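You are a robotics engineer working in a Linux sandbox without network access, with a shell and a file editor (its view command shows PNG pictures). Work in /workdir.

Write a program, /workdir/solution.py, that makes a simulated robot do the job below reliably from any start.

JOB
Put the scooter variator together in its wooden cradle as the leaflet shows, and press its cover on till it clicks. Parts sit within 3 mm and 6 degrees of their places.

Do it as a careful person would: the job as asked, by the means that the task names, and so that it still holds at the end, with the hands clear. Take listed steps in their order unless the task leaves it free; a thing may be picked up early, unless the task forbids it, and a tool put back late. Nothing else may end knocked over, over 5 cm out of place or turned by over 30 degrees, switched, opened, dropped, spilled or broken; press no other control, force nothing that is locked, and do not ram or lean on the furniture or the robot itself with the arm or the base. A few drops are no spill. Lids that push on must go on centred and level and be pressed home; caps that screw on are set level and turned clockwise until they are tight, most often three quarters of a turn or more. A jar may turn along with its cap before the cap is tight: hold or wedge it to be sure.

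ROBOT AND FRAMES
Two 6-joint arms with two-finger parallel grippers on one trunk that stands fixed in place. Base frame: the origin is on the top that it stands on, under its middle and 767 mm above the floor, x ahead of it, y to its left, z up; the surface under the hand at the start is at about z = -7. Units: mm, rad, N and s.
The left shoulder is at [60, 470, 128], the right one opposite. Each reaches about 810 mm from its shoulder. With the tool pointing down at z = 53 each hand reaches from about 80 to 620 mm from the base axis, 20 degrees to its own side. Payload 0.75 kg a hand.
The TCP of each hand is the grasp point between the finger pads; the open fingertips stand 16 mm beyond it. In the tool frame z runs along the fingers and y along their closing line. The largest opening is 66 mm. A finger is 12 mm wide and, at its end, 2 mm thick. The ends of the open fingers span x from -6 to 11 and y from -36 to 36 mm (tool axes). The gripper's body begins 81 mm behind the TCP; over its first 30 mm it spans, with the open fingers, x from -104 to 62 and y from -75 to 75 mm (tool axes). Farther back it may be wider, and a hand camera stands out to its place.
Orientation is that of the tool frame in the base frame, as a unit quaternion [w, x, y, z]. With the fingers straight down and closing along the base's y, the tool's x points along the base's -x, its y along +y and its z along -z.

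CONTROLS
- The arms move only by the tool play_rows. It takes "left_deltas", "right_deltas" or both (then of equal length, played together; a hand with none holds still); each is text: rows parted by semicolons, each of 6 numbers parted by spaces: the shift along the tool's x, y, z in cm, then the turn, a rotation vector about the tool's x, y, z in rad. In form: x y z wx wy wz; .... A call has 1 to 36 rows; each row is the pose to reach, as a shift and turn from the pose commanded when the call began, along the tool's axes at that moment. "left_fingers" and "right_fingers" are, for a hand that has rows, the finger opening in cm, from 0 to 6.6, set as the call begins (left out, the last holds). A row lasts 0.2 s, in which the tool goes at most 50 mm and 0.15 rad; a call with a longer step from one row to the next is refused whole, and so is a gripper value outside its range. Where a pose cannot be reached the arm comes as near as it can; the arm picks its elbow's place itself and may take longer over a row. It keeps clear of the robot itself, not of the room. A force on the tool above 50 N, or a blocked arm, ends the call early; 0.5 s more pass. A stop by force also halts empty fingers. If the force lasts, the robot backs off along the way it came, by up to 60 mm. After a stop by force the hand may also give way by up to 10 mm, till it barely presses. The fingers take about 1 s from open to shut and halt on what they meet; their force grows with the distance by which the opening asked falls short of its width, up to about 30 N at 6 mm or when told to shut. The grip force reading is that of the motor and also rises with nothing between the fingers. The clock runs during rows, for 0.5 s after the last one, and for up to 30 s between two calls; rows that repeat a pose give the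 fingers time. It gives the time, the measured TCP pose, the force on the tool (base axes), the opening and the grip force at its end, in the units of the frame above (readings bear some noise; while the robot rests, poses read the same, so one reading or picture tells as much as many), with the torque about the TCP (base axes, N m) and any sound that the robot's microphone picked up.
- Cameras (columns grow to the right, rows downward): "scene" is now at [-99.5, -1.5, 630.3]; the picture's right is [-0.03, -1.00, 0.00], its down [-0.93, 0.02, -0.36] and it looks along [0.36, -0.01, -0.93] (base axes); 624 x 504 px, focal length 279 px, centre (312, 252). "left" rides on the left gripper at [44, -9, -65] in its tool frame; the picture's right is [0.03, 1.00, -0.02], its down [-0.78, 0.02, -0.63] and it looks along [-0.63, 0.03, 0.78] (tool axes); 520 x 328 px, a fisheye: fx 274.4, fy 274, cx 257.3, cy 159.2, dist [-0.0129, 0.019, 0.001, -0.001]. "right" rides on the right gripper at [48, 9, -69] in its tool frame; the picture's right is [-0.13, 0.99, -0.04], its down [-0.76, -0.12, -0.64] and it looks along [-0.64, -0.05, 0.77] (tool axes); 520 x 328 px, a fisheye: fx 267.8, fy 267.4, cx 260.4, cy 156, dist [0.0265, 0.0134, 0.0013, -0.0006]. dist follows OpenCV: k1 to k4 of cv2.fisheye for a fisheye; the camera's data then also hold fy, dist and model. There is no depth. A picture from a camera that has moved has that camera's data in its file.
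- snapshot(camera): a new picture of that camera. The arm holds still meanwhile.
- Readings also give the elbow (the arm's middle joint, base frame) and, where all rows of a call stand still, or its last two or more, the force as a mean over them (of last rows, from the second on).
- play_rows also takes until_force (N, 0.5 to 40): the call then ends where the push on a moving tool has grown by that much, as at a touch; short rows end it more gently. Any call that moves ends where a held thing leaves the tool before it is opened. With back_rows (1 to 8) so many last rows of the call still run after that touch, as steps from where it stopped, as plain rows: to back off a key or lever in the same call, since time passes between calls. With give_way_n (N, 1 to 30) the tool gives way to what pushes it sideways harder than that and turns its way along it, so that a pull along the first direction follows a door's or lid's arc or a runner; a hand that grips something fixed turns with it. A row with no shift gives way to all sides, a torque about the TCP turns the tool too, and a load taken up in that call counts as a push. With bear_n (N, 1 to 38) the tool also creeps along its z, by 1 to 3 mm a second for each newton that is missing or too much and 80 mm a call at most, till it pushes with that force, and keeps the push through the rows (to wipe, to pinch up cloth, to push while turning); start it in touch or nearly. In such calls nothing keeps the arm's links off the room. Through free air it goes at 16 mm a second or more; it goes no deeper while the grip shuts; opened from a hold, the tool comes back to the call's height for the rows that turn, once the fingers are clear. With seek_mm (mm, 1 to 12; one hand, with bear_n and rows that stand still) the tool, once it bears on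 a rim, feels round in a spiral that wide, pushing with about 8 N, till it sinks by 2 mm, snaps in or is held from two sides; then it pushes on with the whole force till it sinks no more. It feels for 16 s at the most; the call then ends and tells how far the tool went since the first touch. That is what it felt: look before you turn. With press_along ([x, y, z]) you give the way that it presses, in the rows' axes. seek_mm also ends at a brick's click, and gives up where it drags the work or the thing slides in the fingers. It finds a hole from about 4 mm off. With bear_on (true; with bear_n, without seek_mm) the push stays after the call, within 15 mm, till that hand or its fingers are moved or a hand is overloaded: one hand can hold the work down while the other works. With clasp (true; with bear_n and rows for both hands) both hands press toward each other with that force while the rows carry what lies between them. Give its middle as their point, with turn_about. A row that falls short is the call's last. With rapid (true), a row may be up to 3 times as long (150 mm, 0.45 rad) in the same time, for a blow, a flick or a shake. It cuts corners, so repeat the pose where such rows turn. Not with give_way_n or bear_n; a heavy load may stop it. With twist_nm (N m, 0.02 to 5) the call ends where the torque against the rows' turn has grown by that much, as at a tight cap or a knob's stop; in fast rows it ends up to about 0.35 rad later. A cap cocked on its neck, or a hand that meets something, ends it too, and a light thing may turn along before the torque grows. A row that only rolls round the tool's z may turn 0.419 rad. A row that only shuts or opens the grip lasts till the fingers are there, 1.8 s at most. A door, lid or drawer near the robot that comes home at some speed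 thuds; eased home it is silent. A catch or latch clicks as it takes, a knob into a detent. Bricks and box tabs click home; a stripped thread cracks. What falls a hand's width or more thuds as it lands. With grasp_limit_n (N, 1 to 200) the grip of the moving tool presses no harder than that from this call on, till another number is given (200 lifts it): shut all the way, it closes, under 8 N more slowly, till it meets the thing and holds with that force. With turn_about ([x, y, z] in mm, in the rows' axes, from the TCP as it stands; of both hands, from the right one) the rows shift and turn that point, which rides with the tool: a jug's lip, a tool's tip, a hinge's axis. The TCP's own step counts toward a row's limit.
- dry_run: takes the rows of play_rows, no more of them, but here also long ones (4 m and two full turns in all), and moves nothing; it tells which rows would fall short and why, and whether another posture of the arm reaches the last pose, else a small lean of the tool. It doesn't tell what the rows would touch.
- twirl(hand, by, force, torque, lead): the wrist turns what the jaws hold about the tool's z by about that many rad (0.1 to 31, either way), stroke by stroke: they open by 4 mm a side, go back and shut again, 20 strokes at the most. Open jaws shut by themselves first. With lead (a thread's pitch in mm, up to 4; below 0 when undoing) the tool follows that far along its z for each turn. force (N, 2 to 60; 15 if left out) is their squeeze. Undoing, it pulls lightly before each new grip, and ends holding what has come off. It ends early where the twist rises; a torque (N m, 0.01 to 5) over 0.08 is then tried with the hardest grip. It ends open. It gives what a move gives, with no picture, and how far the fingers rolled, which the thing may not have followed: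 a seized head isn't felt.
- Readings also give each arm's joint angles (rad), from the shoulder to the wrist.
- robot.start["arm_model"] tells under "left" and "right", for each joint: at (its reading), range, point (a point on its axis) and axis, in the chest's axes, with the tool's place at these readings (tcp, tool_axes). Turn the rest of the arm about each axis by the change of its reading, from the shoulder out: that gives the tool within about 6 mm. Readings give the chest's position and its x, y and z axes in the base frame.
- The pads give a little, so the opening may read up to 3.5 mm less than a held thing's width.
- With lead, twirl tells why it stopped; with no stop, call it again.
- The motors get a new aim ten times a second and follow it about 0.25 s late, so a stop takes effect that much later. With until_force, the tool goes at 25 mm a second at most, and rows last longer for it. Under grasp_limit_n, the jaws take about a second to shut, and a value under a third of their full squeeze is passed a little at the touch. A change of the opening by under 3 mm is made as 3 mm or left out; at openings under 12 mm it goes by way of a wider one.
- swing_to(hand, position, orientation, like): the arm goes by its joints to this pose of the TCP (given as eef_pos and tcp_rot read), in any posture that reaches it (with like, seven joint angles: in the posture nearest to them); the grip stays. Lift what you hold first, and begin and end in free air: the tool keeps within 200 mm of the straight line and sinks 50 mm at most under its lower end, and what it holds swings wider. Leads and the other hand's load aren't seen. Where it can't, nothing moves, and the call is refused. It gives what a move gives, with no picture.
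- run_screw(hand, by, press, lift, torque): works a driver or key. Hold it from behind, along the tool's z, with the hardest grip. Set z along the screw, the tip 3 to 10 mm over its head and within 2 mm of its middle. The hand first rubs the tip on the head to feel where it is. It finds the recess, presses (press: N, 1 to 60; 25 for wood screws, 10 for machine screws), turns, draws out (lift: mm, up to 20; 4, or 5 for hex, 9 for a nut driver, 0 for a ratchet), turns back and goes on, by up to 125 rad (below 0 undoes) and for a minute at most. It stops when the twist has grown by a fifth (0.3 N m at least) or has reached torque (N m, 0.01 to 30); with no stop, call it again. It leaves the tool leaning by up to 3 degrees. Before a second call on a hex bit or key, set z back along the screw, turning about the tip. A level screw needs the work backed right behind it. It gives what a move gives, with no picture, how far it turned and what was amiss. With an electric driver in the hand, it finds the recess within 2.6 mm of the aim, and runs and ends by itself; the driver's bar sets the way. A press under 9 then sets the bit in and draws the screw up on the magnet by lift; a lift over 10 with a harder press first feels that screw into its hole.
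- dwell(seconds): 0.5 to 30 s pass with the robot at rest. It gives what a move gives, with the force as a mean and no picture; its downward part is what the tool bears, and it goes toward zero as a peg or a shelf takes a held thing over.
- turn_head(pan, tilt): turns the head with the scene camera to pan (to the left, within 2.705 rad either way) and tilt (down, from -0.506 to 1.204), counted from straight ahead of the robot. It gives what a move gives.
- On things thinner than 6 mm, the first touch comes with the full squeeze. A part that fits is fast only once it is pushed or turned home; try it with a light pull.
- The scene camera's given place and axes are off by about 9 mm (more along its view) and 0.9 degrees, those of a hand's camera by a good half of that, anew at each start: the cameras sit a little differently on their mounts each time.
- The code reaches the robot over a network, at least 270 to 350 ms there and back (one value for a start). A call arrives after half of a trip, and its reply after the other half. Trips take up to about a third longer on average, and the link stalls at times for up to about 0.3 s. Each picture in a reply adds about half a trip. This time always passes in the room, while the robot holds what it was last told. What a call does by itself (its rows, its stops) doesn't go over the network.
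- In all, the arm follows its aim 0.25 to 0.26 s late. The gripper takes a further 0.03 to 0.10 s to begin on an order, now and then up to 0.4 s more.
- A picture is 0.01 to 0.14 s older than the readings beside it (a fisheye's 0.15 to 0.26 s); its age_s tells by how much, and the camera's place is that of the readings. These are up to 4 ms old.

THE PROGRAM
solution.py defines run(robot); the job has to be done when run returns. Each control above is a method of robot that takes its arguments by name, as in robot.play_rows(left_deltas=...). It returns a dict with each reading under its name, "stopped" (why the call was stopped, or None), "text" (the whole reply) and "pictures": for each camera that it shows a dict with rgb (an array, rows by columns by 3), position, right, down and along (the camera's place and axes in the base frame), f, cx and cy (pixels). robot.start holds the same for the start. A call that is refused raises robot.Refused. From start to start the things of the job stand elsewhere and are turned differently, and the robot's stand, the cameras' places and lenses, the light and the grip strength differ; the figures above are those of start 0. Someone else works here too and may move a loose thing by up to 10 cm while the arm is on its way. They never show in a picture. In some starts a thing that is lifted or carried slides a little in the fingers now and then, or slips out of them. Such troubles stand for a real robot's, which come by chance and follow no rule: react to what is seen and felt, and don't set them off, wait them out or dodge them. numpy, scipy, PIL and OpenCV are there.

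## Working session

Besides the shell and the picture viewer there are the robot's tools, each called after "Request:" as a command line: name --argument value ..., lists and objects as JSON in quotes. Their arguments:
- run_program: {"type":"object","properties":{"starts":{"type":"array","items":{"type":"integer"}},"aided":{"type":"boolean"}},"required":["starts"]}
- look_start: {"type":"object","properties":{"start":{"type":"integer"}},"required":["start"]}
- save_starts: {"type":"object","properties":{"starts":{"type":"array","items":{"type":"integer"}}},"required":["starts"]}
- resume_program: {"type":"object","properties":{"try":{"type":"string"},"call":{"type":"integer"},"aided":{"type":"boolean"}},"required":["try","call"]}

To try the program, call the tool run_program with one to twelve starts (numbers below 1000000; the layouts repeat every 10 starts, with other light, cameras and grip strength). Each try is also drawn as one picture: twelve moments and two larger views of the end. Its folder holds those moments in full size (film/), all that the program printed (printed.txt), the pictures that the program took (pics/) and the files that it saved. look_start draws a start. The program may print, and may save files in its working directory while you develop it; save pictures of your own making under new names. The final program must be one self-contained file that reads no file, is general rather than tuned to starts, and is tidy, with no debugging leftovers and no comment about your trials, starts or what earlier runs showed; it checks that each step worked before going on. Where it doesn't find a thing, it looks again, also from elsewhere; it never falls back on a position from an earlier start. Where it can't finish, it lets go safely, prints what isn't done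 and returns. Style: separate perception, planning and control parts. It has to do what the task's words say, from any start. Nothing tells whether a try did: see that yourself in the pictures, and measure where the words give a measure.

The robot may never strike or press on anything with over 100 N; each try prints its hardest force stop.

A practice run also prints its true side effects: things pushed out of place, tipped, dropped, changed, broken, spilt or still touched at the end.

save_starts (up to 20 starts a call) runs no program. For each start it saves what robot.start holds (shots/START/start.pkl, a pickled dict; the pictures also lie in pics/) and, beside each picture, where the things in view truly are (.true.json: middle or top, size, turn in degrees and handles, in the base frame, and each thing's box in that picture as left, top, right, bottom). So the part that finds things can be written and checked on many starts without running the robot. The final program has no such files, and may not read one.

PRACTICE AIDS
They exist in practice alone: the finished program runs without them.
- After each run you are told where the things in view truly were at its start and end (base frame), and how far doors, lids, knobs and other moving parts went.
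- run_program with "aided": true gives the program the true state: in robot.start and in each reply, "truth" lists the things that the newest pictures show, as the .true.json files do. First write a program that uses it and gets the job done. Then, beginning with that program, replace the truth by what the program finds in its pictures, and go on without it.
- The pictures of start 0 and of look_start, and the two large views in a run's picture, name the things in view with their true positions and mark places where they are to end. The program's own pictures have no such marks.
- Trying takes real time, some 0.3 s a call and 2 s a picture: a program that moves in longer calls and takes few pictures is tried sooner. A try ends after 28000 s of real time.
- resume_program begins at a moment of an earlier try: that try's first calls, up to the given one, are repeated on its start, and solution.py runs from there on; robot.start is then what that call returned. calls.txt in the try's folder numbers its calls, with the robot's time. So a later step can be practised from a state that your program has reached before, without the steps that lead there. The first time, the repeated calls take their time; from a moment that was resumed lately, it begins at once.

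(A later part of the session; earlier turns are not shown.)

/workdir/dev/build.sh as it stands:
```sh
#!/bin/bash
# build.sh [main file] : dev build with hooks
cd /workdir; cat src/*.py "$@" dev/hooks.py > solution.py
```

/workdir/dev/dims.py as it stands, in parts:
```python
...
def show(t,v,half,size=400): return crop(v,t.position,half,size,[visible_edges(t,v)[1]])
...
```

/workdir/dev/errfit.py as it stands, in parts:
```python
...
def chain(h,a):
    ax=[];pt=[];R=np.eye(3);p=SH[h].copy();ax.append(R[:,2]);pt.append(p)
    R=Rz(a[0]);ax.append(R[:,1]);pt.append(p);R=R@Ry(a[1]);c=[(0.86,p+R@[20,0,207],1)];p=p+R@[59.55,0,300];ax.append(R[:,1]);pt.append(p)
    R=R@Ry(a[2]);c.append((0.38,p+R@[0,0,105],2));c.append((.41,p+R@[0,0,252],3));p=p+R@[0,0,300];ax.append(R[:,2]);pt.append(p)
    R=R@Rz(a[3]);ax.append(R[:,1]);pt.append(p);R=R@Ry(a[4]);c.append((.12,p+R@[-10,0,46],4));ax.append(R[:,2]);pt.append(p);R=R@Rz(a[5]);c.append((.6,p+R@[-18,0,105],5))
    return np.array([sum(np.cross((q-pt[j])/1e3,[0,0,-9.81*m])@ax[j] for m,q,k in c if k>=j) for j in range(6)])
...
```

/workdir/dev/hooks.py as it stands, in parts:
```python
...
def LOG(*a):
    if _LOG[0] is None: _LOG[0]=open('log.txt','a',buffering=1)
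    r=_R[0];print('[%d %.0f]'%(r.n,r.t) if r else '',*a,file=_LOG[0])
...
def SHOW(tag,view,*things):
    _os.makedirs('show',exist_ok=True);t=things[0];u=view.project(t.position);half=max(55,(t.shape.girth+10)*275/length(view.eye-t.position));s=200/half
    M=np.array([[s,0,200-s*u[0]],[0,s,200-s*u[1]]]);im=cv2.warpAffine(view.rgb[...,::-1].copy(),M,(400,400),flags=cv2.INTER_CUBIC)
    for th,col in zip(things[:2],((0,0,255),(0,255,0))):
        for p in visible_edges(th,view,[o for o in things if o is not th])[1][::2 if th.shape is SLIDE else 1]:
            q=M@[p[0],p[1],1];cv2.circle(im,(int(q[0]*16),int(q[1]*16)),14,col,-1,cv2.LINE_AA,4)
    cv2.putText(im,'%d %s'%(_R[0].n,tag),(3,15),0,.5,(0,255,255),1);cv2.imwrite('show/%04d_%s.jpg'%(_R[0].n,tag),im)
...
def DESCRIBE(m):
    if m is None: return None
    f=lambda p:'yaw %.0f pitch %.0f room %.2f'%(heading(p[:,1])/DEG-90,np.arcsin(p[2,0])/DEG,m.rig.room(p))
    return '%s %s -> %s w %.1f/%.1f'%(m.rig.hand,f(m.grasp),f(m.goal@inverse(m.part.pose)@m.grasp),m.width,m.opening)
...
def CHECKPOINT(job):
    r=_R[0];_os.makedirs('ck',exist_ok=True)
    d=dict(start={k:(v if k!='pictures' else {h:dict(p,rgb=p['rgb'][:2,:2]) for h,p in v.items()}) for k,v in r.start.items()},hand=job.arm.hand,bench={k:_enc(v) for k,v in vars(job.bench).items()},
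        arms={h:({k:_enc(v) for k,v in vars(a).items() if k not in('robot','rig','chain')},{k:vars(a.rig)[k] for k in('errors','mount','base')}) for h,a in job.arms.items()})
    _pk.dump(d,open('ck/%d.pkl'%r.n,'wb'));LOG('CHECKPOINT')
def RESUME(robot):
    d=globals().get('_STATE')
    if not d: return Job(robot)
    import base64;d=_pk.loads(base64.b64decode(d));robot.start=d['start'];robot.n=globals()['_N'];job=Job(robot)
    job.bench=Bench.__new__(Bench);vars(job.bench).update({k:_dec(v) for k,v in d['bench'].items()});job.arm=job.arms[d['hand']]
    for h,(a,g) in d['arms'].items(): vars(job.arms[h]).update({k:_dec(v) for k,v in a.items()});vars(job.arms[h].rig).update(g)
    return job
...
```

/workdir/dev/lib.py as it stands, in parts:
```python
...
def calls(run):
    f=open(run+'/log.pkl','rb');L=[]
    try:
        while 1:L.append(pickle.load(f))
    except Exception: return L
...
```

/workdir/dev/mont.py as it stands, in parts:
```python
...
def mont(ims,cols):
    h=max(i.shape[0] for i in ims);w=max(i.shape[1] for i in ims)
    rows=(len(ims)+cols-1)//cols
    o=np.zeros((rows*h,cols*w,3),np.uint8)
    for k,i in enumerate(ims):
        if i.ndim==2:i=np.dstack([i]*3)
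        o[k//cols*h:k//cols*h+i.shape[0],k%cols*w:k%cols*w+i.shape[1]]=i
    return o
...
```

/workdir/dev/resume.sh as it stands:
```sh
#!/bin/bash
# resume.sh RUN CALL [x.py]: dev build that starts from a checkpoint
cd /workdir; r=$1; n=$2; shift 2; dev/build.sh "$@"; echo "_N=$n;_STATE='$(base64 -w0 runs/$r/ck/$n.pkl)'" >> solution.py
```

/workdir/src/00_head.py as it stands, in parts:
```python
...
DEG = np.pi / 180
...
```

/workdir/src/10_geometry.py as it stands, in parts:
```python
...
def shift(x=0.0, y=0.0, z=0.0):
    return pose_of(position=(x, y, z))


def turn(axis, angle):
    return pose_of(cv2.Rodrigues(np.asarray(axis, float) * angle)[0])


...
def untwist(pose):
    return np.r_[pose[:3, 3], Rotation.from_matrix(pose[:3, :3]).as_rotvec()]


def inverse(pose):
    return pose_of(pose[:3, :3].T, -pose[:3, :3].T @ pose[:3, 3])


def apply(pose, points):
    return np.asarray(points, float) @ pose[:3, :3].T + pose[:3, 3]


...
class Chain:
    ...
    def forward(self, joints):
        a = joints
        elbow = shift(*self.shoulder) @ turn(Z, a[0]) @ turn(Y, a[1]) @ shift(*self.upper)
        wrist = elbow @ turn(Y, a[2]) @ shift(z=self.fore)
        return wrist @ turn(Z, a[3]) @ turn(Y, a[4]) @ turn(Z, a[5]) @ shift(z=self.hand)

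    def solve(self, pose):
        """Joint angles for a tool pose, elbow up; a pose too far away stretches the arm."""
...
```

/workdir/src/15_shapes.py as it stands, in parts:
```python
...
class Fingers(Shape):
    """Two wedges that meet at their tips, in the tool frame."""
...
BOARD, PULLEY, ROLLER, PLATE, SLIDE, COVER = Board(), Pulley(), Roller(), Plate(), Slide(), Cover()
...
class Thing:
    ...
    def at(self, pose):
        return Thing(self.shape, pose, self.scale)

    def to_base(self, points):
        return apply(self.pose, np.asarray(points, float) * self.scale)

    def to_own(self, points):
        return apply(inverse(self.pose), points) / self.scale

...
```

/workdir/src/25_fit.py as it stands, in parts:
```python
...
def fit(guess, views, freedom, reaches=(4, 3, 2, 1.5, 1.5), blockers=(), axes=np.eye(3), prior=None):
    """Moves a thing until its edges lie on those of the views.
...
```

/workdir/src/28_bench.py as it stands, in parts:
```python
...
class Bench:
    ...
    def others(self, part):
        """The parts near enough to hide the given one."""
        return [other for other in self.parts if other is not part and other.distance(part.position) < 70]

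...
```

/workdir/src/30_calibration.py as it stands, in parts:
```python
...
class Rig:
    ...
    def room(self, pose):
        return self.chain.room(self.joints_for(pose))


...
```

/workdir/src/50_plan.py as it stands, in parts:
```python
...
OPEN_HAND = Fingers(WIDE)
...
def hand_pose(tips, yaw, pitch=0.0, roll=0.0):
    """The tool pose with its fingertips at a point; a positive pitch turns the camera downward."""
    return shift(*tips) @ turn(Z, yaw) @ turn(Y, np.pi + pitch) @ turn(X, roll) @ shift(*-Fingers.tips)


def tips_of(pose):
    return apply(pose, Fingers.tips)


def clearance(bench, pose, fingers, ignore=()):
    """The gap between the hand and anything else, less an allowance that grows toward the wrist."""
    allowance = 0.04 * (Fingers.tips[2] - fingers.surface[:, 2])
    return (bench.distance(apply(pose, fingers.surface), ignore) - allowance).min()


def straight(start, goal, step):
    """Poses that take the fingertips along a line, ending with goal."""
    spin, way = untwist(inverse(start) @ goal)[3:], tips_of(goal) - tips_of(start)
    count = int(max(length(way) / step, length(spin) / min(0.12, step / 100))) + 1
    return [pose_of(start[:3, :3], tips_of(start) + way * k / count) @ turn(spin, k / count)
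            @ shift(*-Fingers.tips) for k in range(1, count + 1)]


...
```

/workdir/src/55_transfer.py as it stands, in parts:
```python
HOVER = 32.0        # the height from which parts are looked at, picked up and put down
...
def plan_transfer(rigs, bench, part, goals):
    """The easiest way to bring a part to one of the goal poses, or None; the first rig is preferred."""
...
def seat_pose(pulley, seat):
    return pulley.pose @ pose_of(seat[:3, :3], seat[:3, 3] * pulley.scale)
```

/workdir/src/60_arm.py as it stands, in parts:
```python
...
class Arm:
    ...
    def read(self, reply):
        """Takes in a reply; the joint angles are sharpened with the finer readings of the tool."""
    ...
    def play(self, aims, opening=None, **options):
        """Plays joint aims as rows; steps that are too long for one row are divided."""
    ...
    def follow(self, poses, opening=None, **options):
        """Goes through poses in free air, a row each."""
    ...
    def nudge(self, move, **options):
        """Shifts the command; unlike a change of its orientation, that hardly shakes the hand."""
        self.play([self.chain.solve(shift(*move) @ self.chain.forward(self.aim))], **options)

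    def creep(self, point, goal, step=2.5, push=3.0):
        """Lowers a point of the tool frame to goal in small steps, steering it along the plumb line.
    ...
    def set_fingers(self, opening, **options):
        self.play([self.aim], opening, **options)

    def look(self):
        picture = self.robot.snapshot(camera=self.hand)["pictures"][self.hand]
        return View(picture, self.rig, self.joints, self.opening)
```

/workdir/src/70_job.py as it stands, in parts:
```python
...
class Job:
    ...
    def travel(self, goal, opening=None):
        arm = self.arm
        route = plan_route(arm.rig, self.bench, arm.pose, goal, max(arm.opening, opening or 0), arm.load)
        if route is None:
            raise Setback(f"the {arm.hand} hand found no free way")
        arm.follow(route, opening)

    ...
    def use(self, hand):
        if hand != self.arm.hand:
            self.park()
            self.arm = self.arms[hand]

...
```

View /workdir/start0/pics/000_scene.png

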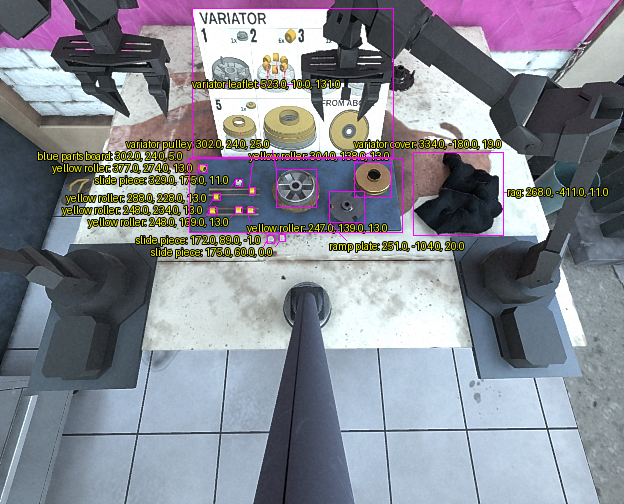

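```bash
cd /workdir && export OMP_NUM_THREADS=1 OPENBLAS_NUM_THREADS=1 && cat dev/mont.py && cat > /tmp/a.py <<'E'
exec(open('/workdir/dev/lib.py').read())
ims=[]
for r,ns in (('013_start45',[168]),('013_start48',[141,150,160,163])):
    L=calls('/workdir/runs/'+r)
    for n in ns:
        name,k,rep=L[n]
        print(r,n,name)
        if name=='snapshot':
            im=rep['pictures']['left']['rgb'];ims.append(cv2.resize(im[...,::-1],None,fx=1.5,fy=1.5,interpolation=cv2.INTER_CUBIC))
    for n in range(ns[0]-1,min(len(L),ns[0]+12)):
        name,k,rep=L[n]
        if name!='snapshot': print(n,name,rep['left_eef_pos'],rep['left_wrist_force'],rep['left_torque'],rep['left_gripper_width'])
while len(ims)%2: ims.append(ims[0]*0)
cv2.imwrite('/tmp/a.png',np.vstack([np.hstack(ims[i:i+2]) for i in range(0,len(ims),2)]))
E
python /tmp/a.py
```

```text
import cv2,numpy as np,sys
def mont(ims,cols):
    h=max(i.shape[0] for i in ims);w=max(i.shape[1] for i in ims)
    rows=(len(ims)+cols-1)//cols
    o=np.zeros((rows*h,cols*w,3),np.uint8)
    for k,i in enumerate(ims):
        if i.ndim==2:i=np.dstack([i]*3)
        o[k//cols*h:k//cols*h+i.shape[0],k%cols*w:k%cols*w+i.shape[1]]=i
    return o
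def rect(v,origin,e1,e2,r1,r2,s,step=10,gamma=.7,img=None):
    a=np.arange(r1[0],r1[1],1/s);b=np.arange(r2[0],r2[1],1/s)
    if img is None:
        P=origin+a[None,:,None]*e1+b[:,None,None]*e2
        img=cv2.remap((255*(v.rgb[...,::-1]/255.)**gamma).astype(np.uint8),v.project(P).astype('f'),None,cv2.INTER_CUBIC)
    o=img.copy()
    for x in range(int(np.ceil(r1[0]/step))*step,int(r1[1]),step):
        c=int(round((x-r1[0])*s));cv2.line(o,(c,0),(c,len(b)),(0,255,0),1);cv2.putText(img,str(x),(c+2,12),0,.4,(0,0,255));cv2.putText(o,str(x),(c+2,12),0,.4,(0,0,255))
    for y in range(int(np.ceil(r2[0]/step))*step,int(r2[1]),step):
        c=int(round((y-r2[0])*s));cv2.line(o,(0,c),(len(a),c),(0,255,0),1);cv2.putText(img,str(y),(2,c-2),0,.4,(0,0,255));cv2.putText(o,str(y),(2,c-2),0,.4,(0,0,255))
    return cv2.addWeighted(img,.75,o,.25,0)
def crop(v,centre,half,size,pts=(),gamma=.75,text=None):
    u=v.project(np.asarray(centre,float));s=size/(2*half*v.lens.focal[0]/np.linalg.norm(v.eye-centre))
    M=np.array([[-s,0,size/2+s*u[0]],[0,-s,size/2+s*u[1]]])
    im=cv2.warpAffine((255*(v.rgb[...,::-1]/255.)**gamma).astype(np.uint8),M,(size,size),flags=cv2.INTER_CUBIC)
    for P,col in zip(pts,[(0,0,255),(0,255,0),(255,255,0),(255,0,255)]*5):
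        for p in P: q=M@[p[0],p[1],1];cv2.circle(im,(int(q[0]*16),int(q[1]*16)),12,col,-1,cv2.LINE_AA,4)
    if text: cv2.putText(im,text,(3,13),0,.45,(0,0,0),3);cv2.putText(im,text,(3,13),0,.45,(0,255,255),1)
    return im
013_start45 168 snapshot
167 play_rows [288.9, 176.1, 70.5] [4.7, -4.9, 0.0] [0.08, 0.15, 0.02] 23.1
169 play_rows [288.6, 175.6, 48.3] [1.0, -0.2, 3.1] [0.15, 0.08, -0.01] 23.1
170 play_rows [288.5, 175.1, 44.5] [0.8, -1.0, 2.7] [0.08, 0.17, 0.02] 23.1
171 play_rows [288.3, 175.6, 39.9] [0.5, -0.7, 3.0] [0.08, 0.15, 0.05] 23.1
172 play_rows [288.5, 175.6, 36.4] [1.1, -1.1, 3.1] [0.09, 0.15, 0.05] 23.1
173 play_rows [289.0, 175.2, 35.2] [0.2, -0.4, 3.0] [0.12, 0.11, 0.11] 23.1
174 play_rows [288.9, 176.0, 34.0] [-1.7, 1.2, 2.9] [-0.1, -0.12, -0.01] 13.3
175 play_rows [284.7, 176.6, 46.1] [2.0, -4.9, -15.4] [-0.2, -0.19, 0.1] 13.3
176 play_rows [306.4, 94.1, 100.6] [1.1, -1.3, 0.7] [0.02, -0.02, 0.0] 0.0
177 swing_to [306.2, 94.2, 98.0] [-0.2, -0.6, 2.9] [-0.03, -0.03, -0.03] 0.0
013_start48 141 snapshot
013_start48 150 snapshot
013_start48 160 snapshot
013_start48 163 snapshot
140 play_rows [183.4, 199.7, 66.3] [1.9, -6.9, -0.8] [0.2, 0.02, 0.0] 22.9
142 play_rows [184.1, 199.5, 45.3] [1.1, -0.5, 2.8] [0.15, 0.08, -0.04] 22.9
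143 play_rows [183.7, 200.0, 41.9] [0.6, -1.0, 2.8] [0.16, 0.1, -0.03] 22.9
144 play_rows [183.4, 200.6, 38.2] [0.4, -1.6, 2.9] [0.16, 0.05, 0.01] 22.9
145 play_rows [183.2, 199.5, 32.8] [0.4, -1.5, 3.4] [0.12, 0.09, -0.04] 22.9
146 play_rows [183.1, 200.4, 31.8] [0.5, -2.1, 2.8] [0.15, 0.07, 0.02] 22.9
147 play_rows [183.6, 200.7, 31.6] [-1.3, 1.9, 2.3] [-0.22, 0.16, -0.1] 13.0
148 play_rows [182.9, 201.9, 47.4] [1.4, -3.8, -14.0] [-0.26, -0.05, -0.05] 13.0
149 play_rows [260.1, 23.0, 72.0] [-2.7, 5.1, -6.4] [0.01, 0.07, 0.01] 13.0
151 play_rows [261.8, 20.0, 66.2] [-1.0, 1.7, -3.6] [0.23, 0.07, -0.06] 13.0
152 play_rows [262.0, 19.3, 64.4] [-1.7, 1.9, -3.8] [0.15, 0.06, -0.03] 13.0
```

View /tmp/a.png

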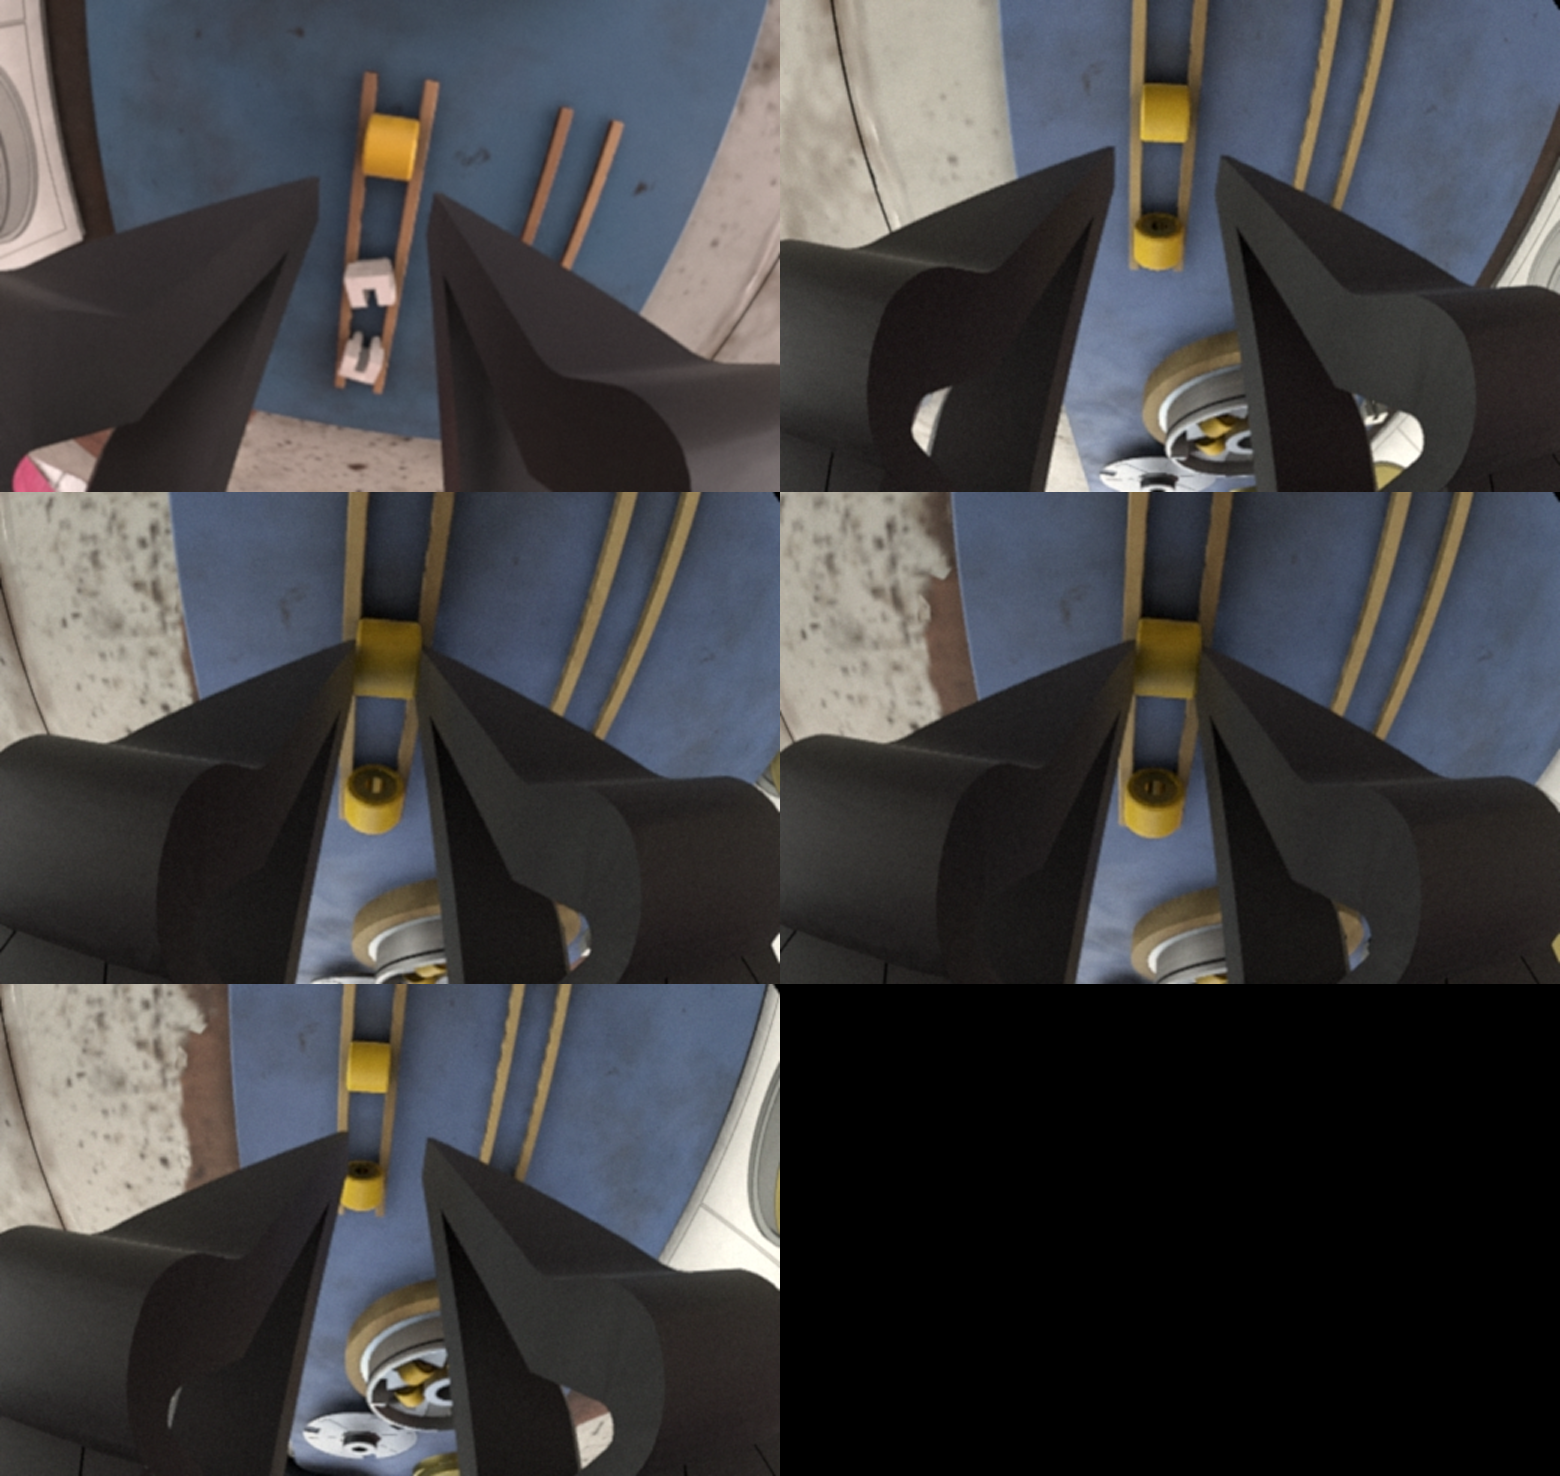

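```bash
cd /workdir
cat > dev/x4.py <<'E'
def run(robot):
    job=RESUME(robot);bench=job.bench
    part=min((p for p in bench.loose if p.shape is ROLLER),key=lambda p:abs(p.pose[:3,1]@bench.board.pose[:3,1])+abs(p.pose[2,1]))
    LOG('part',bench.board.to_own(part.position))
    goals=[seat_pose(bench.pulley,ROLLER.seats[5])@t for t in ROLLER.twins]
    move=plan_transfer(job.rigs,bench,part,goals);LOG(DESCRIBE(move))
    job.use('right');arm=job.arm
    spot=bench.board.to_base((-88,0,0))
    opts=[hand_pose(spot,y*DEG,p*DEG) for y in range(0,360,15) for p in (-30,-20,-10,0,10,20,30)]
    opts=[p for p in opts if arm.rig.room(p)>0.2 and clearance(bench,shift(z=5)@p,Fingers(0))>2]
    pose=min(opts,key=lambda p:apply(p,OPEN_HAND.surface)[:,1].max()+200*(1+p[2,2]));LOG(pose)
    job.travel(shift(z=25)@pose,0);arm.follow(straight(arm.pose,shift(z=4)@pose,7))
    LOG(tips_of(arm.pose)-spot,arm.reply['right_wrist_force'])
    arm.play([arm.aim]*10,bear_n=25,bear_on=True,press_along=list(-arm.pose[2,:3]))
    LOG(tips_of(arm.pose)-spot,arm.reply['right_wrist_force'])
    job.arm=arm=job.arms['left']
    job.travel(shift(z=HOVER)@move.grasp,move.opening)
    view=arm.look();part=fit(move.part,[view],(2,2,0.3,0,0,0.1),blockers=bench.others(move.part))
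    grasp=part.pose@inverse(move.part.pose)@move.grasp
    arm.follow(straight(arm.pose,shift(z=12)@grasp,7));arm.creep(Fingers.tips,tips_of(grasp),4);arm.set_fingers(0)
    p0=tips_of(arm.pose)
    for k in range(14):
        arm.nudge((0,0,2));LOG(k,tips_of(arm.pose)-p0,arm.reply['left_wrist_force'],arm.reply['right_wrist_force'],arm.reply['right_eef_pos'],arm.opening)
        if k%2: SHOW('pull',arm.look(),part)
        if (tips_of(arm.pose)-p0)[2]>9: break
E
dev/resume.sh 013_start48 139 dev/x4.py; sed -n '136,142p' runs/013_start48/calls.txt | cut -c1-150
```

```text
136 249.1 s snapshot
137 250.8 s play_rows
138 253.2 s play_rows
139 253.5 s snapshot
140 258.8 s play_rows
141 259.1 s snapshot
142 261.1 s play_rows
```

Request:
resume_program --try "013_start48" --call 139 --aided true

```text
start 48: the program ran to its end; ended at 271 s after 4 calls; force stops 0; side effects: va board is still touched; picture: runs/014_start48/film.png
truly, at the start (base frame, mm): yellow roller middle [149.0, 246.0, 14.0], turned -137.0 degrees; yellow roller middle [184.0, 202.0, 14.0], turned -83.0 degrees; yellow roller middle [189.0, 155.0, 14.0], turned -173.0 degrees; yellow roller middle [212.0, 267.0, 14.0], turned 172.0 degrees; yellow roller middle [221.0, 204.0, 14.0], turned 175.0 degrees; yellow roller middle [247.0, 161.0, 14.0], turned 11.0 degrees; ramp plate middle [225.0, -71.0, 21.0], turned -99.0 degrees; slide piece middle [178.0, 271.0, 12.0], turned 179.0 degrees; slide piece middle [256.0, 334.0, 1.0], turned -105.0 degrees; slide piece middle [349.0, 41.0, 12.0], turned 105.0 degrees; variator cover middle [342.0, -157.0, 20.0], turned 9.0 degrees; rag middle [283.0, -389.0, 12.0], its own corners [[277.0, -379.0, 3.0], [311.0, -401.0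, -6.0], [440.0, -356.0, -5.0], [211.0, -316.0, -1.0]], 45% lying open; drive plate middle [647.0, -282.0, 12.0], turned -69.0 degrees; variator leaflet middle [487.0, 53.0, 117.0], turned -84.0 degrees
truly, at the end (base frame, mm): yellow roller middle [239.0, 33.0, 28.0], turned -145.0 degrees; yellow roller middle [184.0, 202.0, 14.0], turned -83.0 degrees; yellow roller middle [189.0, 155.0, 14.0], turned -173.0 degrees; yellow roller middle [257.0, 72.0, 28.0], turned 96.0 degrees; yellow roller middle [236.0, 57.0, 28.0], turned -24.0 degrees; yellow roller middle [247.0, 161.0, 14.0], turned 10.0 degrees; ramp plate middle [225.0, -71.0, 21.0], turned -100.0 degrees; slide piece middle [178.0, 271.0, 12.0], turned 179.0 degrees; slide piece middle [256.0, 334.0, 1.0], turned -105.0 degrees; slide piece middle [349.0, 41.0, 12.0], turned 105.0 degrees; variator cover middle [342.0, -157.0, 20.0], turned 9.0 degrees; variator pulley middle [259.0, 47.0, 27.0], turned -84.0 degrees; blue parts board middle [260.0, 47.0, 6.0], turned -83.0 degrees; variator leaflet middle [487.0, 53.0, 117.0], turned -84.0 degrees; rag middle [283.0, -389.0, 12.0], its own corners [[277.0, -379.0, 3.0], [311.0, -401.0, -6.0], [440.0, -356.0, -5.0], [211.0, -316.0, -1.0]], 45% lying open
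EXC all last):
  File "solution.py", line 1595, in run
    try: _run(_Rec(robot))
         ~~~~^^^^^^^^^^^^^
  File "solution.py", line 1516, in run
    job.travel(shift(z=HOVER)@move.grasp,move.opening)
                              ^^^^^^^^^^
AttributeError: 'NoneType' object has no attribute 'grasp'
```

```bash
cd /workdir && head -20 runs/014_start48/log.txt | cut -c1-400
```

```text
[139 0] part [-57.74 162.14   9.65]
[139 0] None
[140 260] [[  0.     1.     0.   177.5 ]
 [  0.87  -0.     0.5   26.77]
 [  0.5    0.    -0.87  17.79]
 [  0.     0.     0.     1.  ]]
[142 268] [-1.03  1.54  4.46] [0.0, 2.1, 3.3]
[143 271] [1.24 8.6  3.13] [-2.9, -13.4, 28.2]
[143 271] Traceback (most recent call last):
  File "solution.py", line 1595, in run
    try: _run(_Rec(robot))
         ~~~~^^^^^^^^^^^^^
  File "solution.py", line 1516, in run
    job.travel(shift(z=HOVER)@move.grasp,move.opening)
                              ^^^^^^^^^^
AttributeError: 'NoneType' object has no attribute 'grasp'

[143 271] end; cpu 2
```

```bash
cd /workdir && sed -i 's/goals=\[seat_pose(bench.pulley,ROLLER.seats\[5\])/goals=[shift(z=3)@seat_pose(bench.pulley,ROLLER.seats[3])/' dev/x4.py && dev/resume.sh 013_start48 139 dev/x4.py
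```

```text
(no output)
```

Request:
resume_program --try "013_start48" --call 139

```text
start 48: the program ran to its end; ended at 298 s after 32 calls; force stops 0; side effects: va board is still touched; va roller1 is still touched; picture: runs/015_start48/film.png
truly, at the start (base frame, mm): yellow roller middle [149.0, 246.0, 14.0], turned -137.0 degrees; yellow roller middle [184.0, 202.0, 14.0], turned -83.0 degrees; yellow roller middle [189.0, 155.0, 14.0], turned -173.0 degrees; yellow roller middle [212.0, 267.0, 14.0], turned 172.0 degrees; yellow roller middle [221.0, 204.0, 14.0], turned 175.0 degrees; yellow roller middle [247.0, 161.0, 14.0], turned 11.0 degrees; ramp plate middle [225.0, -71.0, 21.0], turned -99.0 degrees; slide piece middle [178.0, 271.0, 12.0], turned 179.0 degrees; slide piece middle [256.0, 334.0, 1.0], turned -105.0 degrees; slide piece middle [349.0, 41.0, 12.0], turned 105.0 degrees; variator cover middle [342.0, -157.0, 20.0], turned 9.0 degrees; rag middle [283.0, -389.0, 12.0], its own corners [[277.0, -379.0, 3.0], [311.0, -401.0, -6.0], [440.0, -356.0, -5.0], [211.0, -316.0, -1.0]], 45% lying open; drive plate middle [647.0, -282.0, 12.0], turned -69.0 degrees; variator leaflet middle [487.0, 53.0, 117.0], turned -84.0 degrees
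truly, at the end (base frame, mm): yellow roller middle [236.0, 44.0, 29.0], turned -147.0 degrees; yellow roller middle [179.0, 213.0, 17.0], turned -83.0 degrees; yellow roller middle [185.0, 165.0, 17.0], turned -176.0 degrees; yellow roller middle [254.0, 83.0, 30.0], turned 97.0 degrees; yellow roller middle [233.0, 68.0, 30.0], turned -22.0 degrees; yellow roller middle [242.0, 173.0, 17.0], turned 13.0 degrees; ramp plate middle [223.0, -60.0, 22.0], turned -99.0 degrees; slide piece middle [172.0, 281.0, 16.0], turned 180.0 degrees; slide piece middle [346.0, 53.0, 14.0], turned 105.0 degrees; variator cover middle [341.0, -145.0, 20.0], turned 10.0 degrees; variator pulley middle [256.0, 58.0, 28.0], turned -83.0 degrees; blue parts board middle [257.0, 58.0, 8.0], turned -83.0 degrees; variator leaflet middle [487.0, 53.0, 117.0], turned -84.0 degrees; rag middle [283.0, -389.0, 12.0], its own corners [[277.0, -379.0, 3.0], [311.0, -401.0, -6.0], [440.0, -356.0, -5.0], [211.0, -316.0, -1.0]], 45% lying open
```

```bash
cd /workdir && grep -v creep runs/015_start48/log.txt | cut -c1-300; ls runs/015_start48/show
```

```text
[139 0] part [-57.74 162.14   9.65]
[139 0] left yaw -84 pitch 0 room 0.66 -> yaw -83 pitch -0 room 0.66 w 13.7/22.7
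[140 259] [[  0.     1.     0.   177.5 ]
 [  0.87  -0.     0.5   26.77]
 [  0.5    0.    -0.87  17.79]
 [  0.     0.     0.     1.  ]]
[142 267] [-1.72  2.21  4.11] [0.0, 1.7, 3.3]
[143 270] [0.72 8.45 3.34] [-2.9, -12.3, 29.4]
[151 281] 0 [0. 0. 0.] [2.5, -4.2, 3.1] [-3.3, -13.3, 28.3] [174.2, 25.7, 16.6] 13.0
[152 282] 1 [ 0.01 -0.01  0.06] [3.4, -6.3, -3.1] [-3.2, -11.7, 27.5] [174.2, 25.8, 16.6] 13.0
[154 284] 2 [-0.07  0.25  0.1 ] [2.7, -6.4, -9.5] [-2.0, -13.3, 27.1] [174.2, 25.9, 16.6] 13.0
[155 285] 3 [ 0.02  1.35 -0.08] [4.3, -7.4, -15.0] [-3.6, -9.5, 26.5] [173.9, 27.2, 16.4] 13.0
[157 286] 4 [-0.65  2.8   0.16] [4.3, -7.8, -19.3] [-3.5, -9.8, 26.8] [173.5, 28.6, 16.1] 13.0
[158 287] 5 [-1.23  4.04  0.16] [3.2, -6.3, -23.0] [-3.7, -8.8, 27.1] [173.2, 29.9, 16.0] 13.0
[160 289] 6 [-1.83  5.34  0.33] [4.3, -8.2, -25.8] [-3.8, -7.8, 26.0] [172.5, 31.0, 16.0] 13.0
[161 290] 7 [-3.01  6.17  0.35] [3.5, -8.7, -27.2] [-4.9, -7.5, 28.2] [171.8, 31.9, 16.3] 13.0
[163 291] 8 [-4.15  7.3   0.5 ] [2.9, -8.7, -30.0] [-4.6, -7.1, 28.9] [170.9, 32.9, 16.0] 13.0
[164 292] 9 [-4.46  7.92  1.15] [4.0, -9.5, -33.2] [-4.7, -6.0, 30.3] [170.9, 33.6, 16.2] 13.0
[166 294] 10 [-4.88  8.87  1.87] [4.0, -12.0, -34.9] [-4.0, -6.3, 30.8] [170.7, 34.1, 16.4] 13.0
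[167 295] 11 [-5.16  9.31  2.33] [4.0, -11.4, -35.7] [-4.6, -6.3, 31.1] [170.5, 34.4, 16.6] 13.0
[169 297] 12 [-5.52 10.1   3.47] [4.6, -10.4, -38.0] [-3.6, -7.2, 34.2] [170.3, 35.0, 17.2] 13.0
[170 298] 13 [-5.5  10.62  4.41] [5.0, -10.6, -38.4] [-4.2, -7.4, 31.3] [170.3, 35.5, 17.7] 13.0
[171 298] end; cpu 1
0153_pull.jpg
0156_pull.jpg
0159_pull.jpg
0162_pull.jpg
0165_pull.jpg
0168_pull.jpg
0171_pull.jpg
```

```bash
cd /workdir && cat > dev/x4.py <<'E'
def run(robot):
    job=RESUME(robot);bench=job.bench
    part=min((p for p in bench.loose if p.shape is ROLLER),key=lambda p:abs(p.pose[:3,1]@bench.board.pose[:3,1])+abs(p.pose[2,1]))
    LOG('part',bench.board.to_own(part.position))
    goals=[shift(z=3)@seat_pose(bench.pulley,ROLLER.seats[3])@t for t in ROLLER.twins]
    move=plan_transfer(job.rigs,bench,part,goals);LOG(DESCRIBE(move))
    arm=job.arm
    job.travel(shift(z=HOVER)@move.grasp,move.opening)
    view=arm.look();part=fit(move.part,[view],(2,2,0.3,0,0,0.1),blockers=bench.others(move.part))
    grasp=shift(z=-1)@part.pose@inverse(move.part.pose)@move.grasp
    arm.follow(straight(arm.pose,shift(z=12)@grasp,7));arm.creep(Fingers.tips,tips_of(grasp),4);arm.set_fingers(0)
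    job.part=part;CHECKPOINT(job)
    p0=arm.pose;c0=arm.chain.forward(arm.aim)
    bx,by=bench.board.pose[:3,0],bench.board.pose[:3,1]
    pivot=part.position+bx*6.8-Z*6.5
    for k in range(1,11):
        m=shift(*pivot)@turn(by,3*k*DEG)@shift(*-pivot)
        arm.play([arm.chain.solve(c0@inverse(p0)@m@p0)])
        d=arm.pose@inverse(p0)
        LOG(k,apply(d,pivot)-pivot,untwist(d)[3:]/DEG,arm.reply['left_wrist_force'],arm.reply['left_torque'],arm.opening)
        if k%2==0: SHOW('tilt',arm.look(),part.at(d@part.pose))
    for k in range(4):
        arm.nudge((0,0,3));d=arm.pose@inverse(p0)
        LOG(k,apply(d,pivot)-pivot,untwist(d)[3:]/DEG,arm.reply['left_wrist_force'],arm.reply['left_torque'],arm.opening)
    SHOW('up',arm.look(),part.at(d@part.pose))
E
cat > dev/show.py <<'E'
import sys,glob,cv2
sys.path.insert(0,'/workdir/dev')
from mont import mont
# show.py RUN [pattern] [cols] [size] [from] [to]
a=sys.argv[1:]+[None]*5
fs=[f for r in sorted(glob.glob('/workdir/runs/%s*'%a[0])) for f in sorted(f for p in (a[1] or '').split(',') for f in glob.glob(r+'/show/*%s*'%p))]
fs=[f for f in fs if int(a[4] or 0)<=int(f.split('/')[-1][:4])<=int(a[5] or 9999)]
s=int(a[3] or 300);ims=[]
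for f in fs:
    im=cv2.resize(cv2.imread(f),(s,s),interpolation=cv2.INTER_AREA);cv2.putText(im,f.split('/')[-3][9:],(3,s-5),0,.45,(0,255,255),1);ims.append(im)
cv2.imwrite('/tmp/a.png',mont(ims,int(a[2] or 4)));print(len(fs))
E
dev/resume.sh 013_start48 139 dev/x4.py
```

```text
(no output)
```

Request:
resume_program --try "013_start48" --call 139

```text
start 48: the program ran to its end; ended at 283 s after 25 calls; force stops 0; side effects: va roller1 is still touched; picture: runs/016_start48/film.png
truly, at the start (base frame, mm): yellow roller middle [149.0, 246.0, 14.0], turned -137.0 degrees; yellow roller middle [184.0, 202.0, 14.0], turned -83.0 degrees; yellow roller middle [189.0, 155.0, 14.0], turned -173.0 degrees; yellow roller middle [212.0, 267.0, 14.0], turned 172.0 degrees; yellow roller middle [221.0, 204.0, 14.0], turned 175.0 degrees; yellow roller middle [247.0, 161.0, 14.0], turned 11.0 degrees; ramp plate middle [225.0, -71.0, 21.0], turned -99.0 degrees; slide piece middle [178.0, 271.0, 12.0], turned 179.0 degrees; slide piece middle [256.0, 334.0, 1.0], turned -105.0 degrees; slide piece middle [349.0, 41.0, 12.0], turned 105.0 degrees; variator cover middle [342.0, -157.0, 20.0], turned 9.0 degrees; rag middle [283.0, -389.0, 12.0], its own corners [[277.0, -379.0, 3.0], [311.0, -401.0, -6.0], [440.0, -356.0, -5.0], [211.0, -316.0, -1.0]], 45% lying open; drive plate middle [647.0, -282.0, 12.0], turned -69.0 degrees; variator leaflet middle [487.0, 53.0, 117.0], turned -84.0 degrees
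truly, at the end (base frame, mm): yellow roller middle [238.0, 33.0, 28.0], turned -145.0 degrees; yellow roller middle [182.0, 202.0, 14.0], turned -83.0 degrees; yellow roller middle [188.0, 154.0, 14.0], turned -173.0 degrees; yellow roller middle [257.0, 72.0, 28.0], turned 96.0 degrees; yellow roller middle [235.0, 57.0, 28.0], turned -24.0 degrees; yellow roller middle [245.0, 161.0, 14.0], turned 10.0 degrees; ramp plate middle [224.0, -71.0, 21.0], turned -99.0 degrees; slide piece middle [176.0, 271.0, 12.0], turned 179.0 degrees; slide piece middle [256.0, 334.0, 1.0], turned -105.0 degrees; slide piece middle [349.0, 41.0, 12.0], turned 105.0 degrees; variator cover middle [342.0, -157.0, 20.0], turned 9.0 degrees; variator pulley middle [259.0, 47.0, 27.0], turned -84.0 degrees; blue parts board middle [259.0, 47.0, 6.0], turned -83.0 degrees; rag middle [283.0, -389.0, 12.0], its own corners [[277.0, -379.0, 3.0], [311.0, -401.0, -6.0], [440.0, -356.0, -5.0], [211.0, -316.0, -1.0]], 45% lying open; variator leaflet middle [487.0, 53.0, 117.0], turned -84.0 degrees; drive plate middle [647.0, -282.0, 12.0], turned -69.0 degrees
EXC ^^^^^^^^^^^^^^^^^^^^^^^^^^^^^^^^^^^^^^^^^^^^^^^^^^^^^
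  File "solution.py", line 1316, in play
    raise Setback(f"the {self.hand} arm stopped: {reason}")
<run_path>.Setback: the left arm stopped: stopped in row 1 (left hand): the held thing left the tool; the commanded pose is now the measured one
```

```bash
cd /workdir && grep -v creep runs/016_start48/log.txt | cut -c1-300; python dev/show.py 016 "" 3
```

```text
[139 0] part [-57.74 162.14   9.65]
[139 0] left yaw -84 pitch 0 room 0.66 -> yaw -83 pitch -0 room 0.66 w 13.7/22.7
[147 266] CHECKPOINT
[148 268] 1 [-0.41  0.24 -0.5 ] [-0.72  2.28 -0.27] [-1.6, 1.3, 1.7] [-0.1, -0.5, -0.02] 13.0
[149 269] 2 [-0.95 -0.13 -1.16] [-1.02  5.37 -0.42] [-2.8, 0.9, 2.1] [-0.18, -0.55, -0.05] 13.3
[151 270] 3 [-1.59  0.01 -1.47] [-1.22  8.51 -0.53] [-2.8, 2.1, 1.6] [-0.09, -0.54, -0.01] 13.3
[152 271] 4 [-2.27  0.13 -1.42] [-1.4  11.56 -0.44] [-3.1, 1.1, 2.8] [-0.12, -0.51, -0.04] 13.6
[154 273] 5 [-2.59 -0.06 -1.22] [-2.05 14.44 -0.47] [-3.9, 2.5, 7.3] [-0.03, -0.52, 0.0] 13.6
[155 274] 6 [-3.31 -0.07 -1.04] [-2.14 17.53 -0.46] [-3.6, 2.5, 6.4] [-0.05, -0.45, -0.07] 13.9
[157 275] 7 [-3.69  0.02 -1.  ] [-2.3  20.79 -0.39] [-4.4, 2.3, 6.1] [-0.05, -0.48, -0.01] 13.9
[158 276] 8 [-4.19  0.14 -0.69] [-2.68 24.07 -0.41] [-5.4, 3.2, 9.2] [-0.01, -0.46, 0.04] 13.9
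[160 278] 9 [-4.57 -0.11 -0.54] [-3.17 27.05 -0.21] [-5.3, 3.5, 8.4] [0.0, -0.44, -0.02] 14.3
[161 279] 10 [-4.84 -0.05 -0.17] [-3.72 30.04 -0.28] [-4.7, 1.4, 9.4] [-0.03, -0.03, 0.03] 14.3
[163 281] !! play_rows stopped in row 1 (left hand): the held thing left the tool; the commanded pose is now the measured one ['stopped in row 1 (left hand): the held thing left the tool; the commanded pose is now the measured one']
[164 282] Traceback (most recent call last):
  File "solution.py", line 1595, in run
    try: _run(_Rec(robot))
         ~~~~^^^^^^^^^^^^^
  File "solution.py", line 1522, in run
    arm.nudge((0,0,3));d=arm.pose@inverse(p0)
    ~~~~~~~~~^^^^^^^^^
  File "solution.py", line 1333, in nudge
    self.play([self.chain.solve(shift(*move) @ self.chain.forward(self.aim))], **options)
    ~~~~~~~~~^^^^^^^^^^^^^^^^^^^^^^^^^^^^^^^^^^^^^^^^^^^^^^^^^^^^^^^^^^^^^^^^^^^^^^^^^^^^
  File "solution.py", line 1316, in play
    raise Setback(f"the {self.hand} arm stopped: {reason}")
<run_path>.Setback: the left arm stopped: stopped in row 1 (left hand): the held thing left the tool; the commanded pose is now the measured one

[164 282] end; cpu 1
5
```

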